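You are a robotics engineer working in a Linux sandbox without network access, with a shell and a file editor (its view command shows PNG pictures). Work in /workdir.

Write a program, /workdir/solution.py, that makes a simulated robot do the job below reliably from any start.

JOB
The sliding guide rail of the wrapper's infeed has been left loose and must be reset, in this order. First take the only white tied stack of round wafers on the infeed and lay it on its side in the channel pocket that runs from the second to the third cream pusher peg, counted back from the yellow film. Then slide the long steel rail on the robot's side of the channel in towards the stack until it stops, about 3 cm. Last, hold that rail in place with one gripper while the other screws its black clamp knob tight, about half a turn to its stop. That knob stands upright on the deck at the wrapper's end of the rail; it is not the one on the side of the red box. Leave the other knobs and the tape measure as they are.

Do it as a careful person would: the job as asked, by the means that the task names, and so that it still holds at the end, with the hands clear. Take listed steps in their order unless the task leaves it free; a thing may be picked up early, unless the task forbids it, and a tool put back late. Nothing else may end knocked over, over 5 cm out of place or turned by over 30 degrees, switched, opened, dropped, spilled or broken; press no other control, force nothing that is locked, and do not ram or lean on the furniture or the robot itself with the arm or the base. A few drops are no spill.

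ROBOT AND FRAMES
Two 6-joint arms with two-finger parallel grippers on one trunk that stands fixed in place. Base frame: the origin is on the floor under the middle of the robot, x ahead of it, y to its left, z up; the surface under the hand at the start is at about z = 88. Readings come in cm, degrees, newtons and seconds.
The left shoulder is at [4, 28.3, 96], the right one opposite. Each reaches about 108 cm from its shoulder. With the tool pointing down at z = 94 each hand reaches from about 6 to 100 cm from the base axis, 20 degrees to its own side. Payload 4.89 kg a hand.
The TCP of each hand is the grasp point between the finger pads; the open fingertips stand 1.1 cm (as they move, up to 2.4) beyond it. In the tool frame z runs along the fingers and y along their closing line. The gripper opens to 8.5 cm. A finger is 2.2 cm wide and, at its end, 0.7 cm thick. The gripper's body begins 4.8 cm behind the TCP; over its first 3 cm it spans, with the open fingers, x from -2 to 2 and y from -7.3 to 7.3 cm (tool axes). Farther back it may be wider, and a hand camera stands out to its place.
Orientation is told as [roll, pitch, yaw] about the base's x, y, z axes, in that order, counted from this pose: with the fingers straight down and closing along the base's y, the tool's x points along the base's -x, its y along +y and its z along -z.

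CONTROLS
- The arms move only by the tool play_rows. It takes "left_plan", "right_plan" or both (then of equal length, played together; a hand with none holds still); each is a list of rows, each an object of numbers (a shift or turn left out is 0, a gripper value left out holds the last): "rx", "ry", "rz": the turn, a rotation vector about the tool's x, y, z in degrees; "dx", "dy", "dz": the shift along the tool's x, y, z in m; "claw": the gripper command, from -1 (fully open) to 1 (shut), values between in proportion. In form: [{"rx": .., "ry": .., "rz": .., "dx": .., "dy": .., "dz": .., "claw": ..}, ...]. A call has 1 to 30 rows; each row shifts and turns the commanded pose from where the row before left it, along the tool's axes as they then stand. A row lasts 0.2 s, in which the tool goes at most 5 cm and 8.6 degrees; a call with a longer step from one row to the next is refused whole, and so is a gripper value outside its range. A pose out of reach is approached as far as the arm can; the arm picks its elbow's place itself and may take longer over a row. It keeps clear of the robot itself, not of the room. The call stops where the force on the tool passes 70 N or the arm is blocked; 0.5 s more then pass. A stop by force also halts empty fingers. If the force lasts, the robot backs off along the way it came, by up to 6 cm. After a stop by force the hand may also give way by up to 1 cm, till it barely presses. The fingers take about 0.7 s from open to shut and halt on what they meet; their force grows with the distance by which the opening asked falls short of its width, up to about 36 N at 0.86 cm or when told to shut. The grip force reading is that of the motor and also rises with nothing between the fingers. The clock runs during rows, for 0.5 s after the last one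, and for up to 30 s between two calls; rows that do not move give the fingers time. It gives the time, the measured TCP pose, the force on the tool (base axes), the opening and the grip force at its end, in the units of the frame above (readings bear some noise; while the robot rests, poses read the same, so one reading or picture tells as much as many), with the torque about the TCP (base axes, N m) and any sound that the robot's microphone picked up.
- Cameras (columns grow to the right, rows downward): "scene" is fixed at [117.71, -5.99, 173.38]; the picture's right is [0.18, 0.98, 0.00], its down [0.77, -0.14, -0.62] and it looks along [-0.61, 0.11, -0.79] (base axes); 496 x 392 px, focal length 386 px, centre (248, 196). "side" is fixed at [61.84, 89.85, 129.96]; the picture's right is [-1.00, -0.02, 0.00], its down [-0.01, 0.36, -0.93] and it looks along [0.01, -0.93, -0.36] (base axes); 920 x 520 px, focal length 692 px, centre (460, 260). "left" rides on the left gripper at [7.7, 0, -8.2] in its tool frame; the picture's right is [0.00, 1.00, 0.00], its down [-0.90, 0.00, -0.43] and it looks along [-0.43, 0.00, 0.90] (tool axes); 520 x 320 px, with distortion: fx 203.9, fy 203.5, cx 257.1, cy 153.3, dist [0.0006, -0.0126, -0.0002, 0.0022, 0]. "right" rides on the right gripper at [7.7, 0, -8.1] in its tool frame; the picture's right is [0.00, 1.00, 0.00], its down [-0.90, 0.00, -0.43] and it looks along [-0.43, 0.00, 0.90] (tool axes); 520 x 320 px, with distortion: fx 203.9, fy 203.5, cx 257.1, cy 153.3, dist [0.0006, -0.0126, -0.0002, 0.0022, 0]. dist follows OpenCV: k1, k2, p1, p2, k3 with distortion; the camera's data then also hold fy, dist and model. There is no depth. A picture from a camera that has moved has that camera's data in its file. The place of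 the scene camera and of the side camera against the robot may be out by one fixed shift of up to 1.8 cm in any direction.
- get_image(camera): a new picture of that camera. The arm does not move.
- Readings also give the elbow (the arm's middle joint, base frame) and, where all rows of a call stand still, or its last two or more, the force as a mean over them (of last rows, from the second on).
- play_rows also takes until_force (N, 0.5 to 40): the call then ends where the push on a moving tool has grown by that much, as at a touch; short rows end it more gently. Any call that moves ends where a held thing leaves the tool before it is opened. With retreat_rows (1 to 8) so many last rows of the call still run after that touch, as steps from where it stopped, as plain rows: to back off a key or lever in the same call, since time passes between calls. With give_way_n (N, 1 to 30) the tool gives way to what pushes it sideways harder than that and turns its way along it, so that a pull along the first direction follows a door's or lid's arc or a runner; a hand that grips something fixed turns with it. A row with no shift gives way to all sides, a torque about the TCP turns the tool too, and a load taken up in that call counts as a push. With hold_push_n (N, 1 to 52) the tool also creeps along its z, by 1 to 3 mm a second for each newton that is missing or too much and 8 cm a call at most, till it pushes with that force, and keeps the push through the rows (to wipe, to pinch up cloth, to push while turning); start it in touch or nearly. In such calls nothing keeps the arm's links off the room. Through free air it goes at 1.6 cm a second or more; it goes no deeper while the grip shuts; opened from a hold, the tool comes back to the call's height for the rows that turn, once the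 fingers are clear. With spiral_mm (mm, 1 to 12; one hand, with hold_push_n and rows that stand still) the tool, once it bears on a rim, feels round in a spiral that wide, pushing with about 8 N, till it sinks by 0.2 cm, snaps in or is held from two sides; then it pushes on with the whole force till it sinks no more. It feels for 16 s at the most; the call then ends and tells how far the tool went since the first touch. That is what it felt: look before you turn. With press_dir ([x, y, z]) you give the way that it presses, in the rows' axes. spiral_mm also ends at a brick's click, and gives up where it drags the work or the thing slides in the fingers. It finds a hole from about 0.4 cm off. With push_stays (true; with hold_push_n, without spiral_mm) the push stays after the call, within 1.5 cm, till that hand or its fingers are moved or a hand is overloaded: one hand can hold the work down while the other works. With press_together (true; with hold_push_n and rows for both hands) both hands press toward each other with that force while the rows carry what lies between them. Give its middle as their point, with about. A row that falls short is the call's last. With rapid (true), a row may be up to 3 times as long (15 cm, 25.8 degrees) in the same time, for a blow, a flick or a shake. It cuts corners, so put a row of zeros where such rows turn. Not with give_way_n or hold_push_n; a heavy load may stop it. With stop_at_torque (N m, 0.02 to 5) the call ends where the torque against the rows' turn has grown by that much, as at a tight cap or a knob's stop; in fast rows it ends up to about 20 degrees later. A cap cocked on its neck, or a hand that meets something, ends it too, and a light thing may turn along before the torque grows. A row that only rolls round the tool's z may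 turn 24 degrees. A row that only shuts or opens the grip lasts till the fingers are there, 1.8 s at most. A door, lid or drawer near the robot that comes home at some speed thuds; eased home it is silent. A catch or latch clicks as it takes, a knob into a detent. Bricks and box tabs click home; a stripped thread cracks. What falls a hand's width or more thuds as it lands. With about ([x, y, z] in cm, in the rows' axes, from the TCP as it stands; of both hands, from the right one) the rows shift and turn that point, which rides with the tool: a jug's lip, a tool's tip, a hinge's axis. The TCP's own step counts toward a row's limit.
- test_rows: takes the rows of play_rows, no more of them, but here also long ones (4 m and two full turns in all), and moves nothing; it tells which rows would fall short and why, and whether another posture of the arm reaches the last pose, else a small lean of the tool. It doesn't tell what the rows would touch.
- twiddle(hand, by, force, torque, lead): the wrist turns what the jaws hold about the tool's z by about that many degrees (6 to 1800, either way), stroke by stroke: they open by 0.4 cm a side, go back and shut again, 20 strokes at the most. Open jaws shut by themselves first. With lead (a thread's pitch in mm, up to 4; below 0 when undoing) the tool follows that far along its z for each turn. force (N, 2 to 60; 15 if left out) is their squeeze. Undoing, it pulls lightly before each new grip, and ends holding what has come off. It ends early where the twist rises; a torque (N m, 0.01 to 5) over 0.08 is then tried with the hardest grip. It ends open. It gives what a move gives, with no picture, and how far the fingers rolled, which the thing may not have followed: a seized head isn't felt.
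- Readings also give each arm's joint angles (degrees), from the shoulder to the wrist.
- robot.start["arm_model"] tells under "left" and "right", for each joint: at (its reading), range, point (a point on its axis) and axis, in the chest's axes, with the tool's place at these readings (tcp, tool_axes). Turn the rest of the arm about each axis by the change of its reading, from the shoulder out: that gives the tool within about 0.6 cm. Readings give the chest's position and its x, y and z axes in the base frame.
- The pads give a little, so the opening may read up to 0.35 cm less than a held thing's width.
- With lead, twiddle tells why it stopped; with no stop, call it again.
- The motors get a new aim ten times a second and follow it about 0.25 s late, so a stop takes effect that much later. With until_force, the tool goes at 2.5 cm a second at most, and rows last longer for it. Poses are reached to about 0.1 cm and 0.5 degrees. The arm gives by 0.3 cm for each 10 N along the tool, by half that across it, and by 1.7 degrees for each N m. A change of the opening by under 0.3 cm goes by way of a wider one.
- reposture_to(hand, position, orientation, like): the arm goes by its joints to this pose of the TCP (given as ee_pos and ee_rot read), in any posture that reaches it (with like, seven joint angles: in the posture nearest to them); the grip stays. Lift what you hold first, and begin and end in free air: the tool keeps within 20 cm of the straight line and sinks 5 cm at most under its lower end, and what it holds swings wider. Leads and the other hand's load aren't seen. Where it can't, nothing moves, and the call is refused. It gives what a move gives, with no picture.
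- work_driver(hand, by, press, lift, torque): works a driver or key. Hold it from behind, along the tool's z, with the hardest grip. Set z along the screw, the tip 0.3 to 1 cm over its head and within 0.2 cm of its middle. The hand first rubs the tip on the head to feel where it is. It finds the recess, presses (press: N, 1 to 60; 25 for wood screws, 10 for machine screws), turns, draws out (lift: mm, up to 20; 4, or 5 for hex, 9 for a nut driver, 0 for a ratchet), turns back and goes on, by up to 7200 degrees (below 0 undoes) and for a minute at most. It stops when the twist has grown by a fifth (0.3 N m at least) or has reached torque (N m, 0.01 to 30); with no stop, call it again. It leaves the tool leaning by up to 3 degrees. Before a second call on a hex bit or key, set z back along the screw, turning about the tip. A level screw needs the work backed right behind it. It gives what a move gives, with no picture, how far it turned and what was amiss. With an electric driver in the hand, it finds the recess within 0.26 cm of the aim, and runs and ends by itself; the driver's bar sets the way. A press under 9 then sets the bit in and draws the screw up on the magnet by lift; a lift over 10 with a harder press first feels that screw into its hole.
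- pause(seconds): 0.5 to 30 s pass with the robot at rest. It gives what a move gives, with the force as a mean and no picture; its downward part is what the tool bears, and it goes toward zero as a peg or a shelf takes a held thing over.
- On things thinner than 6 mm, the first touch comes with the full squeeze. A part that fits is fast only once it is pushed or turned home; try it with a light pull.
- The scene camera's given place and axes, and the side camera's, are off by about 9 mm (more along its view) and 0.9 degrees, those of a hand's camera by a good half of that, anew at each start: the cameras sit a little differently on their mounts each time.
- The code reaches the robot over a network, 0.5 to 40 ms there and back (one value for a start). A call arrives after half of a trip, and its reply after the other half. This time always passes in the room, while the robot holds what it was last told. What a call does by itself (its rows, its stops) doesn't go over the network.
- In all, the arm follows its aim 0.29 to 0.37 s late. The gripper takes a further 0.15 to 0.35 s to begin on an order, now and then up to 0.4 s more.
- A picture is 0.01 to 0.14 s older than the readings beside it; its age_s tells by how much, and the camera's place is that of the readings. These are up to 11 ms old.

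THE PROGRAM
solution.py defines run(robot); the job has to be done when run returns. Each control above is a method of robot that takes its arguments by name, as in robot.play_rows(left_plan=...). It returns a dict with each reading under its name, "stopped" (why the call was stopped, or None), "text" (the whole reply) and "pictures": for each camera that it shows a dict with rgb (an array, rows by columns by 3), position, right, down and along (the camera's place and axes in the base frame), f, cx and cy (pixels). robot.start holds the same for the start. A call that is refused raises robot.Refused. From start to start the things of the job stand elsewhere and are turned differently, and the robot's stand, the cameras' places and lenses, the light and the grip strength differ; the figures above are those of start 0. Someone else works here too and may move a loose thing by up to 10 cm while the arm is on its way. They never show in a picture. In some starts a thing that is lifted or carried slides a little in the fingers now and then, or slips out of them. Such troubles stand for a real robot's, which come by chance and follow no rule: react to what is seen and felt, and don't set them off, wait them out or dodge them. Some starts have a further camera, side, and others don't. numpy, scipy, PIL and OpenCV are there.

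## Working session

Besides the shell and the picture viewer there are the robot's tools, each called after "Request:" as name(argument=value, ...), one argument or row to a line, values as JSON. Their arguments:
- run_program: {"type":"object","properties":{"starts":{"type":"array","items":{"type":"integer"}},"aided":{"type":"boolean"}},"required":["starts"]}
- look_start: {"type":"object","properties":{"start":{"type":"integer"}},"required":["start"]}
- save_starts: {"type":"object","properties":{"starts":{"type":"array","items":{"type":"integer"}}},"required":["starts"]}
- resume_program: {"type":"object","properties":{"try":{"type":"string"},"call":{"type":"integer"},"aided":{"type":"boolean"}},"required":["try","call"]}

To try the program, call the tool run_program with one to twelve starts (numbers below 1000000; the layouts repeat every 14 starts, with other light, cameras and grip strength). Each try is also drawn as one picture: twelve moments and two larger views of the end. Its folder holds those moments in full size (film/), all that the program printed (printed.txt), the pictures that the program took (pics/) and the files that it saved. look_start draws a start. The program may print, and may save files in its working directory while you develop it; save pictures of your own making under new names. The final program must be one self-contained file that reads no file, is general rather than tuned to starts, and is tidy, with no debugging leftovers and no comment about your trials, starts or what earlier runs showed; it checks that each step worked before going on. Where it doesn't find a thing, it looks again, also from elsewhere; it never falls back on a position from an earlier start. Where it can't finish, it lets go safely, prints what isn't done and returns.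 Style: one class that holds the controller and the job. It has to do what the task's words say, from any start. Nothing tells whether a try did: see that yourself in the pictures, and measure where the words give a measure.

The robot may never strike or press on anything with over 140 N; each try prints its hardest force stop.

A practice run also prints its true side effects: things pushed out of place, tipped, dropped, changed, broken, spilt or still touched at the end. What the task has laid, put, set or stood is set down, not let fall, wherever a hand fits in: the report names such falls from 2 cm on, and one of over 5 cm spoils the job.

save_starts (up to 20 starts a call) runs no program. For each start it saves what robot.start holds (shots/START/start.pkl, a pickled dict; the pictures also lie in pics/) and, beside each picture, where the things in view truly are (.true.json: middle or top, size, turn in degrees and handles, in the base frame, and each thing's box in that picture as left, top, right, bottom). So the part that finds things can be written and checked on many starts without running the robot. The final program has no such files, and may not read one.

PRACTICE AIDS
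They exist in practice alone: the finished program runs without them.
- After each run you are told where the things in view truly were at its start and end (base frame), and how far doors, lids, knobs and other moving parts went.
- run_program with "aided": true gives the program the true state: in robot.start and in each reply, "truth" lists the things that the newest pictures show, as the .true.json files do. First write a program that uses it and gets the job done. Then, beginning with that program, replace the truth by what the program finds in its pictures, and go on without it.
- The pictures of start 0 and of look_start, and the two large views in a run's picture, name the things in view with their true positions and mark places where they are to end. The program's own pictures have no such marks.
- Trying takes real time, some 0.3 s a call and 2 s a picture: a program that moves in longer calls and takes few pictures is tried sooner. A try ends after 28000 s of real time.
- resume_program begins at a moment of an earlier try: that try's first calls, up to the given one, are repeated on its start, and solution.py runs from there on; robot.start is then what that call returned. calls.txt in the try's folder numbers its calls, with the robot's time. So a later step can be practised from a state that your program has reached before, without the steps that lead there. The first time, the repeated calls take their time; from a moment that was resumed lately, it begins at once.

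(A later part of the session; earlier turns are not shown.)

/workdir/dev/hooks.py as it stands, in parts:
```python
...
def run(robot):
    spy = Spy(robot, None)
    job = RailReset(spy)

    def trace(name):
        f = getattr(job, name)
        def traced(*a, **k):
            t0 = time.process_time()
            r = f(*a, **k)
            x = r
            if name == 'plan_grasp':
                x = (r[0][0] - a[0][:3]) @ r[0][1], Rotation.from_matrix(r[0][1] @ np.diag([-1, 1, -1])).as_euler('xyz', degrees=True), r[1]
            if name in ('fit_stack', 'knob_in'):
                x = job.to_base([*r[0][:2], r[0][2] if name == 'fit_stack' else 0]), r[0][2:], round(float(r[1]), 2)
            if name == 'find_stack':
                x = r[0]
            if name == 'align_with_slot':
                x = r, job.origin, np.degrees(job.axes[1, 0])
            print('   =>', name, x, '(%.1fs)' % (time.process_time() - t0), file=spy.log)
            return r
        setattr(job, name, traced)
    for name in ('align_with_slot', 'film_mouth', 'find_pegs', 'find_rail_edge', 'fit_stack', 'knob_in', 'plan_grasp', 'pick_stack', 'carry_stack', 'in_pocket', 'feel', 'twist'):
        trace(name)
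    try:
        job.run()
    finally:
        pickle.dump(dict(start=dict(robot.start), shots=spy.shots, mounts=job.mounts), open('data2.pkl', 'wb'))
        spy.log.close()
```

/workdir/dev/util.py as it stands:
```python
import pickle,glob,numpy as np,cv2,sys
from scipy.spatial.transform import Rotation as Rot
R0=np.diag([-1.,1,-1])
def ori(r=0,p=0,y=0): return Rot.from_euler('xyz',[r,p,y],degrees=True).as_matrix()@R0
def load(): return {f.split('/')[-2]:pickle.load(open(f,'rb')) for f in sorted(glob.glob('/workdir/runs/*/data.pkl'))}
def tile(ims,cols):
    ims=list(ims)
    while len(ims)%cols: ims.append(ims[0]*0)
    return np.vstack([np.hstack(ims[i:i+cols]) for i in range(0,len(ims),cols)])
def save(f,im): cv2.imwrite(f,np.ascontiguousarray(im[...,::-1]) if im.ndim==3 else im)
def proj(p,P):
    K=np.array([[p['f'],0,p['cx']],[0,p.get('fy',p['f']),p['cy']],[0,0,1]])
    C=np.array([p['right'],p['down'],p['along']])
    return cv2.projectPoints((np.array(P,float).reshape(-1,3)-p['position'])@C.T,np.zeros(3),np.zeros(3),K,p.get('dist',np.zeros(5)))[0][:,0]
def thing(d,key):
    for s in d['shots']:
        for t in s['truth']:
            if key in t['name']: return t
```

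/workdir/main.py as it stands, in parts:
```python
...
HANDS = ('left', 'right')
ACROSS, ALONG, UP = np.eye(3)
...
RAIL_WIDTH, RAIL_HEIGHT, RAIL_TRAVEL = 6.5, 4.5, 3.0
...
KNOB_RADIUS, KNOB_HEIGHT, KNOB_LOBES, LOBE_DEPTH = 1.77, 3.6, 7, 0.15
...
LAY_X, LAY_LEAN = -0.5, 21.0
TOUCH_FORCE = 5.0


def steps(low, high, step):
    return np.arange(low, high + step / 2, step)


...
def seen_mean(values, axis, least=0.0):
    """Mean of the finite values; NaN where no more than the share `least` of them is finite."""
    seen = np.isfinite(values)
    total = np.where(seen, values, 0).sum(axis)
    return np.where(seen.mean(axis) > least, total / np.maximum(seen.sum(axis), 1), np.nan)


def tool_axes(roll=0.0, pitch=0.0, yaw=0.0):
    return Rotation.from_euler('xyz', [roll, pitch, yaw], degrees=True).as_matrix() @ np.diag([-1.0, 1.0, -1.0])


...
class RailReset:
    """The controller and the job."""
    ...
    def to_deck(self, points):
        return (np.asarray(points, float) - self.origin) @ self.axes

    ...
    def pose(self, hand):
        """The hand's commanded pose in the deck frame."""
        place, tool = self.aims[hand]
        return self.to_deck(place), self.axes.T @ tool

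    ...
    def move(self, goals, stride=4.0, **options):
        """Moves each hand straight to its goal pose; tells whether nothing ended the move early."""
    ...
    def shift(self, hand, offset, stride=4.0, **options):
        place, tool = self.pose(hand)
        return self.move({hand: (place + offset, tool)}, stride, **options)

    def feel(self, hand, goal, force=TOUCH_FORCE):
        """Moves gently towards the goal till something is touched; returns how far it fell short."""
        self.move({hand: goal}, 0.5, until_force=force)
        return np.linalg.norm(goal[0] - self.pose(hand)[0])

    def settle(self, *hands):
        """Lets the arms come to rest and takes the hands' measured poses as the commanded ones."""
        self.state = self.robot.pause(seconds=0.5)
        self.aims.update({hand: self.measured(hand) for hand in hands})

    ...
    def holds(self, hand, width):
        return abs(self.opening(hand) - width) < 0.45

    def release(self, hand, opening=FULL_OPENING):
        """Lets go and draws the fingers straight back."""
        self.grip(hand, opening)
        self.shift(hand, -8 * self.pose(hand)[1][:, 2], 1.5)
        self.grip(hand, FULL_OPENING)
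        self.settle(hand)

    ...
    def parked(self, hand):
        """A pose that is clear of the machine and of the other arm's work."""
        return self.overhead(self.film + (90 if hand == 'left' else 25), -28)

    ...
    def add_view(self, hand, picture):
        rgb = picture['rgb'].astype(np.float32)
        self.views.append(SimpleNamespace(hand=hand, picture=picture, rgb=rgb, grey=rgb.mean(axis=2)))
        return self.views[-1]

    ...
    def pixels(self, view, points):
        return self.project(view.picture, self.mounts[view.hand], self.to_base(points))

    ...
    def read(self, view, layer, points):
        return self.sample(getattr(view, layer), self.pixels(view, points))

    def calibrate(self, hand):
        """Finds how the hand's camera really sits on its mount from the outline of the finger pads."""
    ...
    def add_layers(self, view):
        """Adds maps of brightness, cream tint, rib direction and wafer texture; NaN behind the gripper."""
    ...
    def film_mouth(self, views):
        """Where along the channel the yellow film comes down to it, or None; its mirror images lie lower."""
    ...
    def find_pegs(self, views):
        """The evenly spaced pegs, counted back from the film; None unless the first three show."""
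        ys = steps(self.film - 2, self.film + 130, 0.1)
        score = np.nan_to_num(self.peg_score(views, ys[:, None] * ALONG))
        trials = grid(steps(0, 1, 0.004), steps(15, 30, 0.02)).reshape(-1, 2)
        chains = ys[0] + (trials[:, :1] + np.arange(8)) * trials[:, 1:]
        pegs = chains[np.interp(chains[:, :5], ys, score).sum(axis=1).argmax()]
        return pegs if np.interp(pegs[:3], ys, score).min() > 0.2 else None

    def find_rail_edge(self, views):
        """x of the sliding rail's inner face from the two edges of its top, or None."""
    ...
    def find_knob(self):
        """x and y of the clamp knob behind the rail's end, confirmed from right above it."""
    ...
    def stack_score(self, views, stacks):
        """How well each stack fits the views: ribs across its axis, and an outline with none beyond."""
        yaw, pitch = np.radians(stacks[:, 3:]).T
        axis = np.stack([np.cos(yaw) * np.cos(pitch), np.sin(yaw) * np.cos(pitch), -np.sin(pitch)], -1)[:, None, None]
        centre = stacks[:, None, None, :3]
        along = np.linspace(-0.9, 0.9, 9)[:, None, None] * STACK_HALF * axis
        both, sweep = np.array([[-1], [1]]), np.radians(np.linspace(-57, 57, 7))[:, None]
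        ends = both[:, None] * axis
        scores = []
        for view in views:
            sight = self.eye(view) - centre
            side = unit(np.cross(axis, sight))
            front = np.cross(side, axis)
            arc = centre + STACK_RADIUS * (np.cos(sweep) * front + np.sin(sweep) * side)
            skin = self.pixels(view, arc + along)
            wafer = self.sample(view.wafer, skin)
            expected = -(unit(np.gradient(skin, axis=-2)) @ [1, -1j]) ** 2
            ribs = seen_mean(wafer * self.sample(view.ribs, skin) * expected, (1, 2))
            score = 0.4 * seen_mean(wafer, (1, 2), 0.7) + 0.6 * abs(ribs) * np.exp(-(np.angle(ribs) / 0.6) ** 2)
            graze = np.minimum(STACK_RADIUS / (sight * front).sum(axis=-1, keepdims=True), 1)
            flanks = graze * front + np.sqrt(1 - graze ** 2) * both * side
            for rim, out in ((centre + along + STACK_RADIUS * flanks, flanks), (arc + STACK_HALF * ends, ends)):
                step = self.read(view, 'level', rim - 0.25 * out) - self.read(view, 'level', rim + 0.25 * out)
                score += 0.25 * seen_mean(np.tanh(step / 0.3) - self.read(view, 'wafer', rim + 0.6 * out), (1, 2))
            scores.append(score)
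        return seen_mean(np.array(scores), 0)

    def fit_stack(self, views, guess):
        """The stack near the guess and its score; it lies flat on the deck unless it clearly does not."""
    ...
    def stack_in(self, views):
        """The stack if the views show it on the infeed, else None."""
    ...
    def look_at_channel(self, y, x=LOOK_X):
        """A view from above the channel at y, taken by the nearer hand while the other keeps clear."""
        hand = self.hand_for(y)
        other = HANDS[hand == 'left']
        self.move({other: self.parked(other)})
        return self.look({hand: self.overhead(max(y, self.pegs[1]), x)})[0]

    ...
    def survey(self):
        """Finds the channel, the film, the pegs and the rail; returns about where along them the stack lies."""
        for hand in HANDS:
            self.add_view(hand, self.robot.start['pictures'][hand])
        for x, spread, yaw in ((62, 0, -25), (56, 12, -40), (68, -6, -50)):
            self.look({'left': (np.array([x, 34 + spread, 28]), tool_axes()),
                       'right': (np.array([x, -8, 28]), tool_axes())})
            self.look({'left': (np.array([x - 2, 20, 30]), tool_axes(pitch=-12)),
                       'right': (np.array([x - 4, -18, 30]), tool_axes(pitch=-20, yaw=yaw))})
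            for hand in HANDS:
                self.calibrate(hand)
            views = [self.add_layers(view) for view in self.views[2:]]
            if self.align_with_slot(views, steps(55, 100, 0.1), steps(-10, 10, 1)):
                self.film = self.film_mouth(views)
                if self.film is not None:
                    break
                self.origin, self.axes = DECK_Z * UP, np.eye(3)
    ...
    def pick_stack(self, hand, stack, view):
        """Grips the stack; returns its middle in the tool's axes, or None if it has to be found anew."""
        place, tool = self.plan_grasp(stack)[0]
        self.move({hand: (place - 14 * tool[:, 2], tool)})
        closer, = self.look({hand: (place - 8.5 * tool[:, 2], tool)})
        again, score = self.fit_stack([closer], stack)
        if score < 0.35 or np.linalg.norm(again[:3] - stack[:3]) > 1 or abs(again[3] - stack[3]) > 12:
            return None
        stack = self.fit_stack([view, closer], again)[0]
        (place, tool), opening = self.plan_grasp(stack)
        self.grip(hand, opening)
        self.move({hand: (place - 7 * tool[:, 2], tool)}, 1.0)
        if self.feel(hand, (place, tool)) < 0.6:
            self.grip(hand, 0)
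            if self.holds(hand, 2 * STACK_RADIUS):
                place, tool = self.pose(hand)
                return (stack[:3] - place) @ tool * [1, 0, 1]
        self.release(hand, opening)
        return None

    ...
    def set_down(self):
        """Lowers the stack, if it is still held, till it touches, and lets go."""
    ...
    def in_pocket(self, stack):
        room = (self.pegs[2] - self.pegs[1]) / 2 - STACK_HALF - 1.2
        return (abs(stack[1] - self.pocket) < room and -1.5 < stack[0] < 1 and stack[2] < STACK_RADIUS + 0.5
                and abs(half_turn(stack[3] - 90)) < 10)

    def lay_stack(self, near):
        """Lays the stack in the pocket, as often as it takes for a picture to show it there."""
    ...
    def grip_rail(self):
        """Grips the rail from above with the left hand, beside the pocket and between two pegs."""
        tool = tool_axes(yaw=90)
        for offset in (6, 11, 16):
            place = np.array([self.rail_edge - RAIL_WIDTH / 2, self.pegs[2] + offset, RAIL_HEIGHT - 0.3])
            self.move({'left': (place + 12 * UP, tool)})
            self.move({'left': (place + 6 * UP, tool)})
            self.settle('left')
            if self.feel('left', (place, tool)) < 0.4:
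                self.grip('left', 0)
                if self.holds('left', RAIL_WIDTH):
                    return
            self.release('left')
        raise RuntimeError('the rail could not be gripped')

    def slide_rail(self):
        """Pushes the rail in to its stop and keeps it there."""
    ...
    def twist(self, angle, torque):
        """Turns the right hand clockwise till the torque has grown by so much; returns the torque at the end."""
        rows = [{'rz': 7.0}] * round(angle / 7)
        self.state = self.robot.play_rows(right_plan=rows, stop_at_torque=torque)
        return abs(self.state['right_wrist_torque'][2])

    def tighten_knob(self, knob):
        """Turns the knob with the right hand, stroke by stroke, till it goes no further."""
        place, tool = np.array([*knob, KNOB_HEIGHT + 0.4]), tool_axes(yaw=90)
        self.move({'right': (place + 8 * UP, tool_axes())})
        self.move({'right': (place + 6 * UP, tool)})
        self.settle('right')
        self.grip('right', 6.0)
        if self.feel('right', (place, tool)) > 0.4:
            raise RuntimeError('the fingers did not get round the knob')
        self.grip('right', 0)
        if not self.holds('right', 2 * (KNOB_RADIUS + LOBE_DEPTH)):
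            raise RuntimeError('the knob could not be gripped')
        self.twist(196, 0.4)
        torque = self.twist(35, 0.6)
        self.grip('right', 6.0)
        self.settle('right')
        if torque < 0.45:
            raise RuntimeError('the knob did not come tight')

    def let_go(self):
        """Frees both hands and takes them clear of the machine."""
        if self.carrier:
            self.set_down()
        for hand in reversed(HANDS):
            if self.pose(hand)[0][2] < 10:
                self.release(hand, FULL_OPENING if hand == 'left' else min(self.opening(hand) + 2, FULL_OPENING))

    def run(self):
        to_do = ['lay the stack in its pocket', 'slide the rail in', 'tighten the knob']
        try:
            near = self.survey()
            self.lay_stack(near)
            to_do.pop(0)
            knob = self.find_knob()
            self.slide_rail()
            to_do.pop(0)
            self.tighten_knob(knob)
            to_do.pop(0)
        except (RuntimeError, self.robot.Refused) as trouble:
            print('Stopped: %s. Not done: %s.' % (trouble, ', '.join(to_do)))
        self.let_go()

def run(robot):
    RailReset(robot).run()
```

Request:
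run_program(
  starts=[0,4],
  aided=true,
)

```text
start 0: the program ran to its end; ended at 130 s after 75 calls; force stops 0; side effects: none; picture: runs/007_start0/film.png
truly, at the start (base frame, cm): fanned tied wafer stack middle [80.0, 39.6, 91.6], turned -90.0 degrees; head feed pocket top [80.0, -8.7, 88.0], turned -90.0 degrees; sliding guide rail middle [69.7, 41.2, 90.3], slid to 3.0 (shut 0.0, open 3.0); head clamp knob middle [62.8, -35.0, 90.6], turned to 170.0 degrees (shut 0.0, open 180.0); tape measure middle [47.0, 17.6, 91.3], turned -90.0 degrees; chain pusher middle [80.0, 23.5, 88.2], slid to -0.0 (shut -10.4, open 0.4); chain pusher middle [80.0, -19.5, 88.2], slid to -0.0 (shut -10.4, open 0.4)
truly, at the end (base frame, cm): fanned tied wafer stack middle [80.1, -8.7, 91.6], turned -90.0 degrees; head feed pocket top [80.0, -8.7, 88.0], turned -90.0 degrees; sliding guide rail middle [72.7, 41.2, 90.3], slid to 0.0 (shut 0.0, open 3.0); head clamp knob middle [62.8, -35.0, 90.6], turned to 4.8 degrees (shut 0.0, open 180.0); chain pusher middle [80.0, 2.0, 88.2], slid to -0.0 (shut -10.4, open 0.4); chain pusher middle [80.0, 23.5, 88.2], slid to -0.0 (shut -10.4, open 0.4); chain pusher middle [80.0, -41.0, 88.2], slid to -0.0 (shut -10.4, open 0.4); chain carrier middle [80.5, 11.6, 79.4], slid to 0.0 (shut -122.3, open 89.0); chain carrier middle [80.5, 2.0, 79.4], slid to 0.0 (shut -132.0, open 79.3); chain pusher middle [80.0, -19.5, 88.2], slid to -0.0 (shut -10.4, open 0.4); former width knob middle [68.6, -60.0, 94.0], turned to 0.0 degrees (shut 0.0, open 270.0); chain carrier middle [80.5, 23.5, 79.4], slid to 0.0 (shut -110.4, open 100.8); former cheek middle [75.4, -59.3, 92.4], slid to 0.0 (shut 0.0, open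 1.2); tape measure middle [47.0, 17.6, 91.3], turned -90.0 degrees; heater switch middle [45.0, -61.0, 94.1], turned to 60.0 degrees (shut 0.0, open 60.0); chain pusher middle [80.0, -62.5, 88.2], slid to -0.0 (shut -10.4, open 0.4)
truly, parts that move: sliding guide rail slides from 0 (shut) to 30 (open) mm: 30 at the start, -0 to 30 on the way, 0 at the end; head clamp knob turns from 0 (shut) to 180 (open) degrees: 170 at the start, 4.8 to 170 on the way, 4.8 at the end; chain pusher slides from -104 (shut) to 4 (open) mm: -0 at the start, -0 to -0 on the way, -0 at the end; former cheek slides from 0 (shut) to 12 (open) mm: 0 at the start, 0 to 0 on the way, 0 at the end; former width knob turns from 0 (shut) to 270 (open) degrees: 0 at the start, 0 to 0 on the way, 0 at the end; unwind roller turns from 0 (shut) to 360 (open) degrees: -0.1 at the start, -0.1 to -0.1 on the way, -0.1 at the end; heater switch turns from 0 (shut) to 60 (open) degrees: 60 at the start, 60 to 60 on the way, 60 at the end; start button slides from 0 (shut) to 5 (open) mm: -0 at the start, -0 to -0 on the way, -0 at the end

start 4: the program ran to its end; ended at 130 s after 75 calls; force stops 0; side effects: none; picture: runs/007_start4/film.png
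truly, at the start (base frame, cm): fanned tied wafer stack middle [78.1, 24.0, 91.7], turned 9.0 degrees; head feed pocket top [80.0, -13.7, 88.0], turned -90.0 degrees; sliding guide rail middle [69.7, 36.2, 90.3], slid to 3.0 (shut 0.0, open 3.0); head clamp knob middle [62.8, -40.0, 90.6], turned to 170.0 degrees (shut 0.0, open 180.0); tape measure middle [47.0, 20.7, 91.3], turned -90.0 degrees; chain pusher middle [80.0, -24.5, 88.2], slid to -0.0 (shut -10.4, open 0.4)
truly, at the end (base frame, cm): fanned tied wafer stack middle [80.1, -13.7, 91.6], turned 90.0 degrees; head feed pocket top [80.0, -13.7, 88.0], turned -90.0 degrees; sliding guide rail middle [72.7, 36.2, 90.3], slid to 0.0 (shut 0.0, open 3.0); head clamp knob middle [62.8, -40.0, 90.6], turned to 4.0 degrees (shut 0.0, open 180.0); chain pusher middle [80.0, -3.0, 88.2], slid to -0.0 (shut -10.4, open 0.4); chain pusher middle [80.0, 18.5, 88.2], slid to -0.0 (shut -10.4, open 0.4); chain pusher middle [80.0, -46.0, 88.2], slid to -0.0 (shut -10.4, open 0.4); chain carrier middle [80.5, 6.6, 79.4], slid to 0.0 (shut -122.3, open 89.0); chain carrier middle [80.4, -3.0, 79.4], slid to 0.0 (shut -132.0, open 79.3); chain pusher middle [80.0, 6.6, 78.2], slid to -0.0 (shut -0.4, open 10.4); chain pusher middle [80.0, -24.5, 88.2], slid to -0.0 (shut -10.4, open 0.4); former width knob middle [68.6, -65.0, 94.0], turned to 0.0 degrees (shut 0.0, open 270.0); chain carrier middle [80.5, 18.5, 79.4], slid to 0.0 (shut -110.4, open 100.8); chain carrier middle [80.4, -46.0, 79.4], slid to 0.0 (shut -175.0, open 36.3); former cheek middle [75.4, -64.3, 92.4], slid to 0.0 (shut 0.0, open 1.2); heater switch middle [45.0, -66.0, 94.1], turned to 60.0 degrees (shut 0.0, open 60.0)
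truly, parts that move: sliding guide rail slides from 0 (shut) to 30 (open) mm: 30 at the start, -0 to 30 on the way, 0 at the end; head clamp knob turns from 0 (shut) to 180 (open) degrees: 170 at the start, 3.9 to 170 on the way, 4 at the end; chain pusher slides from -104 (shut) to 4 (open) mm: -0 at the start, -0 to -0 on the way, -0 at the end; chain carrier slides from -1320 (shut) to 793 (open) mm: 0 at the start, 0 to 0 on the way, 0 at the end; chain carrier slides from -1438 (shut) to 675 (open) mm: 0 at the start, 0 to 0 on the way, 0 at the end; chain carrier slides from -1008 (shut) to 1104 (open) mm: 0 at the start, 0 to 0 on the way, 0 at the end; chain pusher slides from -4 (shut) to 104 (open) mm: -0 at the start, -0 to -0 on the way, -0 at the end; chain carrier slides from -1223 (shut) to 890 (open) mm: 0 at the start, 0 to 0 on the way, 0 at the end
```

```bash
cd /workdir && cut -c1-230 runs/007_start0/log.txt | grep -v 'look/settle\|look/move' 
```

```text
   => align_with_slot (True, array([79.9,  0. , 88. ]), np.float64(0.0)) (1.1s)
   => film_mouth -58.0 (0.0s)
   => align_with_slot (True, array([80., -0., 88.]), np.float64(-0.09999994923043797)) (0.1s)
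   => find_pegs [-40.74 -19.34   2.06  23.46  44.86  66.26  87.66 109.06] (0.1s)
   => find_rail_edge -7.099999999999866 (0.0s)
   => fit_stack (array([80.26, 39.53, 91.7 ]), array([ 3.7 , 82.19,  0.  ]), 0.55) (2.5s)
  22.0 lay_stack/find_stack/look_at_channel/move {} r [51.84, -32.84, 106.95] [0.0, -0.2, -0.2] F[-0.4, -0.3, 0.3] T[0.0, -0.01, -0.03] w8.48 g0.0  
   => fit_stack (array([80.01, 39.59, 91.7 ]), array([  3.7 , -90.94,   0.  ]), 0.65) (1.0s)
   => in_pocket False (0.0s)
   => plan_grasp (array([ 0. , -0. , -0.8]), array([ 22.  ,   0.  , -90.94]), 8.5) (2.8s)
  33.6 lay_stack/pick_stack/move {} l [74.52, 39.79, 105.43] [22.1, 0.3, -91.4] F[-0.1, -0.4, 0.1] T[-0.03, 0.02, -0.01] w8.52 g0.1  
   => fit_stack (array([79.92, 39.81, 91.7 ]), array([  3.7, -90. ,   0. ]), 0.65) (0.9s)
   => fit_stack (array([79.98, 39.62, 91.7 ]), array([  3.7 , -90.31,   0.  ]), 0.63) (2.0s)
   => plan_grasp (array([-0. , -0. , -0.8]), array([ 22.  ,   0.  , -90.31]), 8.5) (2.4s)
  42.2 lay_stack/pick_stack/grip {} l [76.53, 39.75, 100.26] [21.9, 0.2, -91.4] F[-0.6, 0.7, -0.7] T[0.01, -0.01, -0.01] w8.52 g0.0  
  43.3 lay_stack/pick_stack/move {} l [77.12, 39.63, 98.98] [21.9, 0.2, -90.5] F[-1.0, 0.3, 0.1] T[-0.02, -0.01, -0.01] w8.52 g0.0  
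  46.8 lay_stack/pick_stack/feel/move {'until_force': 5.0} l [79.72, 39.67, 92.47] [21.9, 0.2, -90.5] F[-1.0, 1.3, 0.0] T[0.0, 0.01, 0.0] w8.52 g0.0  
   => feel 1.0341177711654675e-14 (0.0s)
  48.8 lay_stack/pick_stack/grip {} l [79.7, 39.68, 92.49] [21.9, 0.2, -90.5] F[-0.1, 1.0, 0.7] T[0.02, -0.04, -0.01] w7.42 g35.5  
   => pick_stack [-0.  -0.   0.8] (8.2s)
lay_stack/carry_stack/reachable every row is in reach
  50.5 lay_stack/carry_stack/move {} l [79.71, 39.66, 97.16] [21.8, 0.2, -90.5] F[-0.4, -0.1, -0.5] T[-0.01, 0.03, -0.03] w7.42 g35.5  
  51.9 lay_stack/carry_stack/move {} l [77.03, 39.66, 97.09] [20.8, -0.1, -90.1] F[-0.2, -0.1, -0.7] T[-0.02, -0.01, 0.01] w7.42 g35.5  
  57.6 lay_stack/carry_stack/move {} l [76.96, -8.58, 97.2] [20.9, -0.1, -90.1] F[-0.4, 0.0, -0.7] T[-0.02, 0.0, -0.02] w7.42 g35.2  
  58.9 lay_stack/carry_stack/move {} l [79.39, -8.62, 97.21] [20.8, -0.1, -90.1] F[-0.1, 0.2, -0.9] T[-0.03, 0.0, -0.04] w7.42 g35.9  
   => carry_stack True (0.0s)
  61.8 lay_stack/set_down/feel/move {'until_force': 5.0} l [79.33, -8.56, 92.54] [20.9, -0.1, -90.1] F[0.4, -1.3, 0.4] T[-0.01, 0.0, 0.0] w7.42 g35.0 stopped in row 12 (left hand): the force on the tool changed by as much as was a
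       TEXT clock: 61.8 | left_ee_pos: [79.33, -8.56, 92.54] | left_ee_rot: [20.9, -0.1, -90.1] | left_contact_force: [0.4, -1.3, 0.4] | left_wrist_torque: [-0.01, 0.0, 0.0] | left_grip_width: 7.42 | left_gripper_force: 35.0 | lef
  62.9 lay_stack/set_down/feel/move/settle {'seconds': 0.5} l [79.32, -8.56, 92.54] [20.9, -0.1, -90.1] F[0.4, -0.8, 1.0] T[0.04, -0.02, -0.02] w7.42 g35.7 r [51.86, -32.86, 106.97] [0.0, -0.1, -0.1] F[0.3, 0.5, 0.9] T[-0.02, 0.01
   => feel 1.546673006374877 (0.0s)
  64.2 lay_stack/set_down/release/grip {} l [79.32, -8.55, 92.54] [20.9, -0.1, -90.1] F[-0.5, -0.2, 0.5] T[0.03, 0.02, 0.0] w8.20 g0.0  
  66.1 lay_stack/set_down/release/shift/move {} l [76.41, -8.53, 100.04] [20.9, -0.1, -90.1] F[0.1, 0.2, -0.5] T[0.0, 0.01, 0.01] w8.20 g0.0  
  67.7 lay_stack/set_down/release/grip {} l [76.41, -8.53, 100.05] [20.9, -0.1, -90.1] F[-0.1, -0.2, -0.4] T[-0.01, -0.03, -0.01] w8.48 g0.0  
  68.7 lay_stack/set_down/release/settle {'seconds': 0.5} l [76.41, -8.53, 100.04] [20.9, -0.1, -90.1] F[-0.2, 0.5, 0.5] T[-0.01, -0.03, -0.01] w8.48 g0.1 r [51.86, -32.86, 106.97] [0.0, -0.1, -0.1] F[0.2, 0.5, -0.3] T[0.02, 0.0, 
  69.8 lay_stack/shift/move {} l [76.38, -8.46, 107.01] [20.9, -0.1, -90.1] F[-0.5, 0.3, 0.1] T[0.01, 0.0, 0.01] w8.48 g0.1  
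  72.9 lay_stack/find_stack/look_at_channel/move {} l [52.03, 31.94, 107.02] [-0.3, -0.2, 0.1] F[-0.7, -0.2, -0.4] T[-0.03, -0.03, 0.0] w8.48 g0.1  
   => fit_stack (array([80.8 , -8.88, 91.7 ]), array([  3.7 , -93.75,   0.  ]), 0.74) (0.6s)
   => in_pocket True (0.0s)
   => knob_in (array([ 62.53, -34.23,  88.  ]), array([18.86]), 0.35) (0.6s)
   => knob_in (array([ 62.82, -35.01,  88.  ]), array([30.59]), 0.41) (0.1s)
  87.0 slide_rail/grip_rail/move {} l [69.67, 7.95, 104.4] [-0.1, 0.0, 90.0] F[-0.3, -0.5, 0.7] T[0.0, 0.01, 0.02] w8.48 g0.0  
  88.1 slide_rail/grip_rail/move {} l [69.47, 8.07, 98.29] [0.0, 0.1, 89.9] F[1.0, 0.2, 0.4] T[0.01, 0.0, 0.02] w8.48 g0.2  
  89.2 slide_rail/grip_rail/settle {'seconds': 0.5} l [69.47, 8.07, 98.3] [0.0, 0.1, 89.9] F[-0.1, -0.4, 0.4] T[0.01, 0.03, 0.01] w8.48 g0.1 r [65.54, -34.3, 99.82] [0.0, -0.1, -0.1] F[0.3, -0.8, -0.5] T[-0.03, 0.0, -0.01] w8.48 g
  92.5 slide_rail/grip_rail/feel/move {'until_force': 5.0} l [69.99, 8.06, 92.1] [0.0, 0.1, 89.9] F[0.7, -0.3, 0.0] T[-0.02, -0.01, 0.02] w8.48 g0.1  
   => feel 5.9580819677934555e-15 (0.0s)
  94.7 slide_rail/grip_rail/grip {} l [69.79, 8.0, 92.13] [0.0, 0.1, 90.0] F[-5.3, -1.5, -0.2] T[-0.05, 0.7, 0.03] w6.47 g35.4  
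  97.1 slide_rail/feel/move {'until_force': 28} l [72.77, 8.01, 92.07] [0.6, -0.2, 90.0] F[-4.2, 1.6, 2.0] T[0.12, 1.01, 0.03] w6.47 g35.7 stopped in row 9 (left hand): the force on the tool changed by as much as was asked; the co
       TEXT clock: 97.1 | left_ee_pos: [72.77, 8.01, 92.07] | left_ee_rot: [0.6, -0.2, 90.0] | left_contact_force: [-4.2, 1.6, 2.0] | left_wrist_torque: [0.12, 1.01, 0.03] | left_grip_width: 6.47 | left_gripper_force: 35.7 | left_
  98.2 slide_rail/feel/move/settle {'seconds': 0.5} l [72.76, 8.01, 92.05] [0.4, -0.2, 90.0] F[-2.8, 1.0, 1.9] T[0.0, 1.09, -0.02] w6.47 g35.6 r [65.53, -34.3, 99.83] [0.0, -0.1, -0.1] F[0.2, 0.6, 0.2] T[0.0, 0.0, -0.01] w8.48 g0.
   => feel 1.4163343221797782 (0.0s)
  99.1 _run_code/tighten_knob/move {} r [62.75, -35.05, 99.9] [0.0, -0.2, -0.1] F[-0.8, 0.2, 1.0] T[0.04, -0.04, 0.0] w8.48 g0.0  
 102.2 _run_code/tighten_knob/move {} r [62.8, -35.01, 98.01] [0.1, -0.1, 89.8] F[-0.8, 0.7, 0.1] T[0.01, 0.03, 0.02] w8.48 g0.1  
 103.2 _run_code/tighten_knob/settle {'seconds': 0.5} l [72.77, 8.01, 92.07] [0.4, -0.1, 90.0] F[-6.3, 0.5, -0.6] T[-0.04, -0.9, 0.12] w6.47 g35.8 r [62.8, -35.01, 98.01] [0.1, -0.1, 89.7] F[-0.2, -0.4, 0.9] T[-0.02, -0.02, -0.02]
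 104.5 _run_code/tighten_knob/grip {} r [62.79, -35.01, 98.02] [0.1, -0.1, 89.7] F[-0.5, 0.8, 0.3] T[0.01, -0.02, -0.02] w6.05 g0.1  
 107.8 tighten_knob/feel/move {'until_force': 5.0} r [62.84, -35.0, 91.91] [0.1, -0.1, 90.2] F[-0.8, 0.3, -0.7] T[0.02, -0.08, 0.02] w6.00 g0.1  
   => feel 7.105427357601002e-15 (0.0s)
 110.0 _run_code/tighten_knob/grip {} r [62.71, -34.99, 91.91] [-0.1, -0.1, 90.3] F[-4.6, 0.2, 2.9] T[0.12, 0.49, 0.05] w3.84 g35.2  
 115.3 tighten_knob/twist {'stop_at_torque': 0.4} r [62.87, -34.98, 91.95] [-0.1, -0.3, -59.6] F[0.1, 0.2, 0.0] T[0.19, -0.3, -0.42] w3.84 g35.3 stopped in row 22 (right hand): the torque grew by the amount asked; the commanded po
       TEXT clock: 115.3 | left_ee_pos: [72.77, 8.0, 92.08] | left_ee_rot: [0.5, -0.1, 90.0] | left_contact_force: [-4.4, 1.0, -0.1] | left_wrist_torque: [-0.1, -1.22, 0.11] | left_grip_width: 6.47 | left_gripper_force: 35.2 | lef
   => twist 0.42 (0.0s)
 116.7 tighten_knob/twist {'stop_at_torque': 0.6} r [62.88, -35.0, 91.95] [-0.2, -0.2, -73.7] F[-0.1, 0.7, -0.2] T[0.02, 0.04, -0.55] w3.82 g35.5 stopped in row 3 (right hand): the torque grew by the amount asked; the commanded po
       TEXT clock: 116.7 | left_ee_pos: [72.76, 8.0, 92.06] | left_ee_rot: [0.5, -0.1, 90.0] | left_contact_force: [-0.2, -0.2, 1.1] | left_wrist_torque: [0.03, 1.03, -0.09] | left_grip_width: 6.47 | left_gripper_force: 35.9 | lef
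   => twist 0.55 (0.0s)
 118.2 _run_code/tighten_knob/grip {} r [62.89, -34.99, 91.95] [-0.2, -0.2, -72.6] F[-0.5, -0.5, -0.7] T[-0.02, 0.0, -0.02] w5.99 g0.0  
 119.3 _run_code/tighten_knob/settle {'seconds': 0.5} l [72.76, 8.0, 92.04] [0.5, -0.1, 90.0] F[-0.3, 0.3, 0.3] T[0.01, 0.16, 0.04] w6.47 g36.1 r [62.89, -35.0, 91.95] [-0.2, -0.2, -72.6] F[0.5, -0.1, -0.6] T[0.01, 0.01, 0.02] w5.
 120.8 let_go/release/grip {} r [62.89, -35.0, 91.95] [-0.2, -0.2, -72.6] F[0.7, -0.5, -0.5] T[-0.04, 0.01, -0.01] w8.02 g0.0  
 122.7 let_go/release/shift/move {} r [62.81, -35.05, 100.06] [-0.2, -0.2, -72.6] F[0.8, 0.1, 0.4] T[-0.02, 0.0, 0.0] w8.02 g0.0  
 123.8 let_go/release/grip {} r [62.81, -35.05, 100.05] [-0.2, -0.2, -72.6] F[1.0, -0.3, 0.4] T[0.02, -0.02, 0.01] w8.48 g0.1  
 124.8 let_go/release/settle {'seconds': 0.5} l [72.76, 8.0, 92.04] [0.5, -0.1, 90.0] F[-1.9, 1.1, 0.3] T[-0.02, 0.17, 0.01] w6.47 g35.7 r [62.81, -35.05, 100.05] [-0.2, -0.2, -72.6] F[-0.1, 0.4, -0.2] T[0.01, 0.0, -0.01] w8.48 g0
 126.4 let_go/release/grip {} l [72.76, 8.0, 92.06] [0.5, -0.1, 90.0] F[-0.4, 0.3, 0.1] T[-0.01, -0.02, -0.01] w8.52 g0.1  
 128.3 let_go/release/shift/move {} l [72.96, 7.93, 99.97] [0.5, -0.1, 90.0] F[0.6, -0.2, 0.3] T[-0.01, 0.02, -0.03] w8.52 g0.1  
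 129.2 let_go/release/grip {} l [72.96, 7.93, 99.94] [0.5, -0.1, 90.0] F[0.0, 0.4, 1.3] T[-0.05, 0.01, 0.02] w8.52 g0.1  
 130.2 let_go/release/settle {'seconds': 0.5} l [72.96, 7.93, 99.95] [0.5, -0.1, 90.0] F[-0.9, -0.3, 0.6] T[0.05, -0.01, -0.01] w8.52 g0.0 r [62.81, -35.05, 100.06] [-0.2, -0.2, -72.6] F[-0.4, 0.1, -0.3] T[0.0, -0.03, 0.01] w8.48 
```

View /workdir/runs/007_start4/film.png

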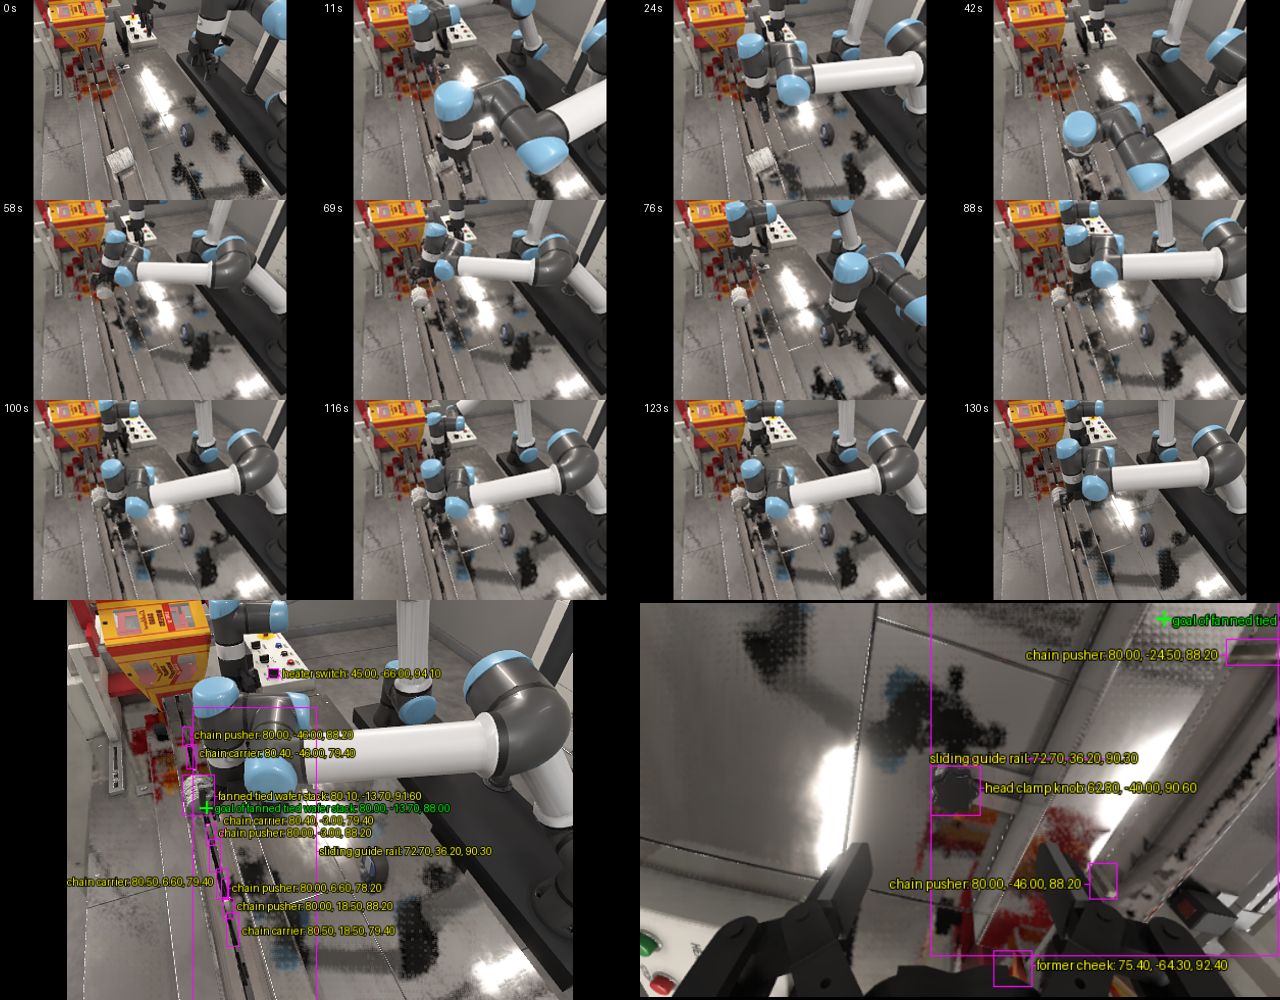

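```bash
cd /workdir && cat > dev/off.py <<'E'
import sys,glob,pickle,importlib,numpy as np,cv2
sys.path[:0]=['/workdir','/workdir/dev']
from util import tile,save
import main as M
from main import *
np.set_printoptions(precision=2,suppress=True,linewidth=200)
class R: pass
def sets(pat='*'):
    for f in sorted(glob.glob('/workdir/runs/%s/data2.pkl'%pat)):
        d=pickle.load(open(f,'rb')); r=R(); r.start=d['start']; j=RailReset(r)
        T={}
        for s in [dict(truth=d['start'].get('truth',[]))]+d['shots']:
            for t in s['truth']: T.setdefault(t['name'],t)
        if 'head clamp knob' not in T: continue
        k=T['head clamp knob']['centre']; j.xc,j.yk=k[0]+17.2,k[1]
        for h in HANDS: j.add_view(h,d['start']['pictures'][h])
        vs=[]
        for s in d['shots']:
            v=j.add_view(s['cam'],s['pic']); v.tag=s['tag']; v.truth={t['name']:t for t in s['truth']}; vs.append(v)
        keep=j.views; j.views=keep[:2]+[v for v in vs if 'survey' in v.tag]
        for h in HANDS: j.calibrate(h)
        j.views=keep
        for v in vs: j.add_layers(v)
        j.origin=np.array([j.xc,0,88.]); j.film=j.yk-18; j.pegs=j.yk-6+21.5*np.arange(8); j.rail_edge=-7.0; j.pocket=j.yk+26.3
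        yield f.split('/')[-2],j,vs
def true_stack(j,v):
    t=v.truth.get('fanned tied wafer stack')
    return None if t is None else np.array([*j.to_deck(t['centre']),t['yaw'],0.])
def draw(j,v,st,col,im,k=1):
    R_=Rotation.from_euler('yz',[st[4],st[3]],degrees=True).as_matrix()
    a=np.linspace(0,2*np.pi,24)
    for e in (-4.5,4.5):
        P=st[:3]+np.c_[0*a+e,3.7*np.cos(a),3.7*np.sin(a)]@R_.T
        cv2.polylines(im,[((j.pixels(v,P)+.5)*k).round().astype(np.int32)],True,col,1)
def crop(j,v,st,fits,k=3,r=65):
    im=cv2.resize(v.picture['rgb'],None,fx=k,fy=k,interpolation=cv2.INTER_CUBIC)
    for f,c in zip(fits,((0,255,0),(255,0,0))): draw(j,v,f,c,im,k)
    u=(j.pixels(v,st[:3])*k).astype(int); im=cv2.copyMakeBorder(im,r*k,r*k,r*k,r*k,0)
    return im[u[1]:u[1]+2*r*k,u[0]:u[0]+2*r*k]
E
cat > /tmp/v.py <<'E'
import sys; sys.path.insert(0,'/workdir/dev')
from off import *
ims=[];f=[]
for n,j,vs in sets():
    print(n,[j.film_mouth([v]) and j.film_mouth([v])-j.yk for v in vs[:4]])
    f+=[vs[3].picture['rgb']]
    for v in vs:
        if 'stack' in v.tag:
            t=true_stack(j,v); s,sc=j.fit_stack([v],t); print('  ',v.tag[-30:],(s-t),round(sc,2)); ims.append(crop(j,v,t,[s],2))
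save('/tmp/m.png',np.vstack([tile(ims,6),tile(f,3)]))
E
python /tmp/v.py
```

```text
007_start0 [None, None, None, np.float64(-23.0)]
   ind_stack/look_at_channel/look [ 0.09 -0.03  0.1  -0.94  0.  ] 0.66
   lay_stack/pick_stack/look [-0.12  0.12  0.1   2.81  0.  ] 0.64
   ind_stack/look_at_channel/look [0.28 0.03 0.1  2.5  0.  ] 0.75
007_start4 [None, None, None, np.float64(-19.0)]
   ind_stack/look_at_channel/look [-0.09 -0.09 -0.   -0.94  0.  ] 0.86
   lay_stack/pick_stack/look [-0.16  0.   -0.    0.94  0.  ] 0.79
   ind_stack/look_at_channel/look [0.97 0.03 0.1  2.19 0.  ] 0.73
```

View /tmp/m.png

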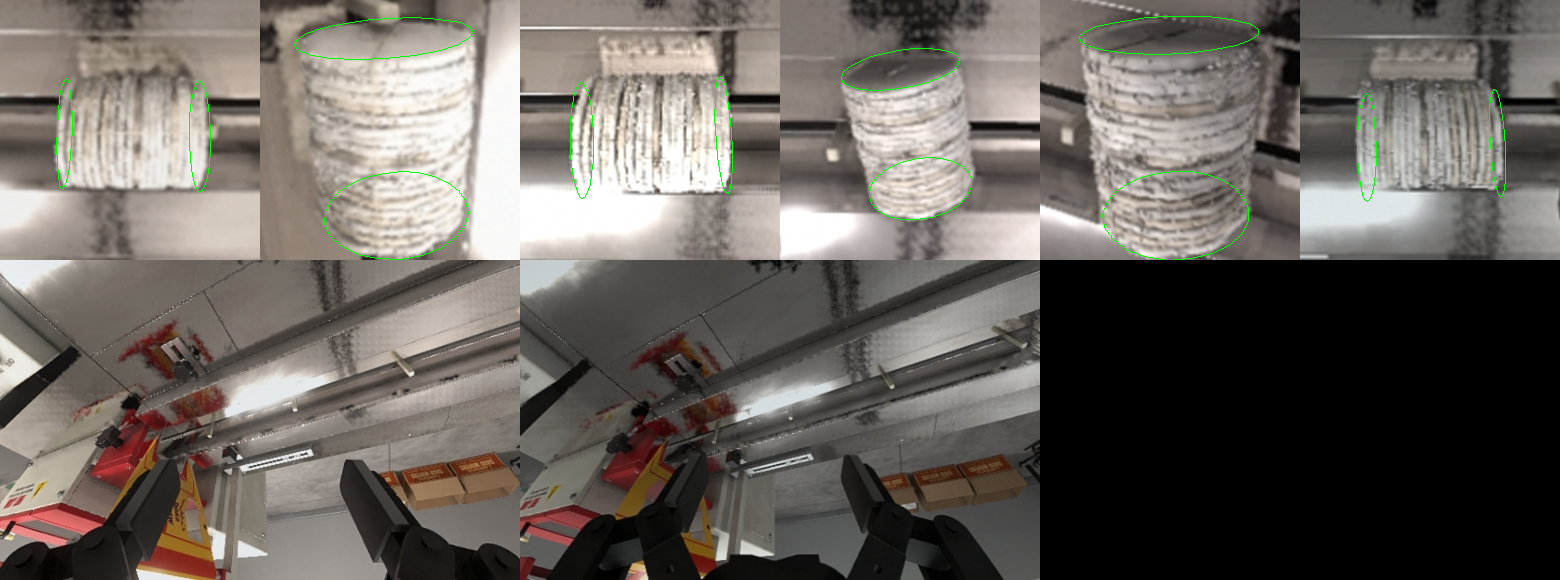

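```bash
cd /workdir && python - <<'E'
s=open('main.py').read()
def rep(a,b):
    global s
    assert s.count(a)==1,(s.count(a),a)
    s=s.replace(a,b)
rep("((62, 0, -25), (56, 12, -40), (68, -6, -50))","((62, 0, -45), (56, 12, -30), (66, -6, -60))")
rep("tool_axes(pitch=-20, yaw=yaw)","tool_axes(pitch=-25, yaw=yaw)")
rep("ys = steps(self.film - 2, self.film + 130, 0.1)","ys = steps(self.film + 2, self.film + 130, 0.1)")
rep('''    def settle(self, *hands):''','''    def approach(self, hand, goal):
        """Feels along the tool to the goal, correcting its line on the way; tells whether it got there."""
        place, tool = goal
        if self.feel(hand, (place - 3 * tool[:, 2], tool)) > 0.2:
            return False
        self.settle(hand)
        return self.feel(hand, goal) < 0.5

    def settle(self, *hands):''')
rep("if self.feel(hand, (place, tool)) < 0.6:","if self.approach(hand, (place, tool)):")
rep('''            self.settle('left')
            if self.feel('left', (place, tool)) < 0.4:''','''            if self.approach('left', (place, tool)):''')
rep('''self.holds('left', RAIL_WIDTH):
                return
        raise RuntimeError('the rail went''','''self.holds('left', RAIL_WIDTH):
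                self.shift('left', 0.2 * ACROSS)
                return
        raise RuntimeError('the rail went''')
a=s.index("    def tighten_knob"); b=s.index("def run(robot):")
s=s[:a]+'''    def tighten_knob(self, knob):
        """Turns the knob with the right hand till it stiffens and then firmly on to its stop."""
        place, tool = np.array([*knob, KNOB_HEIGHT + 0.4]), tool_axes(yaw=90)
        for _ in range(4):
            self.move({'right': (place + 8 * UP, tool_axes())})
            self.move({'right': (place + 6 * UP, tool)})
            self.grip('right', KNOB_OPENING)
            torque = 0
            if self.approach('right', (place, tool)):
                self.grip('right', 0)
                if self.holds('right', 2 * (KNOB_RADIUS + LOBE_DEPTH)):
                    self.twist(175, STIFF_TORQUE)
                    torque = self.twist(35, MOST_TORQUE)
            self.grip('right', KNOB_OPENING)
            self.settle('right')
            self.release('right', KNOB_OPENING)
            if torque > STIFF_TORQUE:
                return
        raise RuntimeError('the knob did not come tight')

    def let_go(self):
        """Frees both hands and takes them clear of the machine."""
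        if self.carrier:
            self.set_down()
        for hand in HANDS:
            if self.pose(hand)[0][2] < 10:
                self.release(hand)
        if self.pegs is not None:
            self.move({hand: self.parked(hand) for hand in HANDS})

    def inspect(self):
        """What a last look shows to be amiss."""
        views = [self.look_at_channel(self.pocket + offset) for offset in (0, 6)]
        stack, edge = self.stack_in(views), self.find_rail_edge(views)
        faults = []
        if stack is None or not self.in_pocket(stack):
            faults.append('the stack is not seen in its pocket')
        if edge is None or edge < self.rail_edge + RAIL_TRAVEL - 0.6:
            faults.append('the rail is not seen at its stop')
        return faults

    def run(self):
        to_do = ['lay the stack in its pocket', 'slide the rail in', 'tighten the knob']
        try:
            self.lay_stack(self.survey())
            to_do.pop(0)
            knob = self.find_knob()
            self.slide_rail()
            to_do.pop(0)
            self.tighten_knob(knob)
            to_do.pop(0)
            self.release('left')
            print('; '.join(self.inspect()) or 'Done.')
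        except (RuntimeError, self.robot.Refused) as trouble:
            print('Stopped: %s. Not done: %s.' % (trouble, ', '.join(to_do)))
        self.let_go()


'''+s[b:]
rep("TOUCH_FORCE = 5.0\n","TOUCH_FORCE = 5.0\nKNOB_OPENING = 6.0\nSTIFF_TORQUE, MOST_TORQUE = 0.4, 1.0\n")
rep('''                step = self.read(view, 'level', rim - 0.25 * out) - self.read(view, 'level', rim + 0.25 * out)
                score += 0.25 * seen_mean(np.tanh(step / 0.3) - self.read(view, 'wafer', rim + 0.6 * out), (1, 2))
''','''                step = self.read(view, 'level', rim - 0.25 * out) - self.read(view, 'level', rim + 0.25 * out)
                score += 0.25 * seen_mean(np.tanh(step / 0.3) - self.read(view, 'wafer', rim + 0.6 * out), (1, 2))
''')
open('main.py','w').write(s)
E
sed -i "s/'feel', 'twist')/'twist')/" dev/hooks.py
cat main.py dev/hooks.py > solution.py && python -c "import solution"
cat > dev/sumlog.py <<'E'
import sys,glob,re
for f in sorted(glob.glob('/workdir/runs/%s/log.txt'%sys.argv[1]),key=lambda f:int(f.split('start')[1].split('/')[0])):
    L=open(f).read().split('\n')
    g=lambda k:[l.split(k,1)[1].rsplit('(',1)[0].strip() for l in L if '=> '+k in l]
    grip=[float(m) for l in L if 'tighten_knob/twist' in l for m in re.findall(r' g([\d.]+)',l)]
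    print(f.split('/')[-2],open(f.replace('log.txt','printed.txt')).read().strip()[:150],'| picks',len(g('pick_stack')),'carry',g('carry_stack'),'twist',g('twist'),'grip',grip[:1],'reach' if any('OUT OF' in l for l in L) else '')
E
```

```text
(no output)
```

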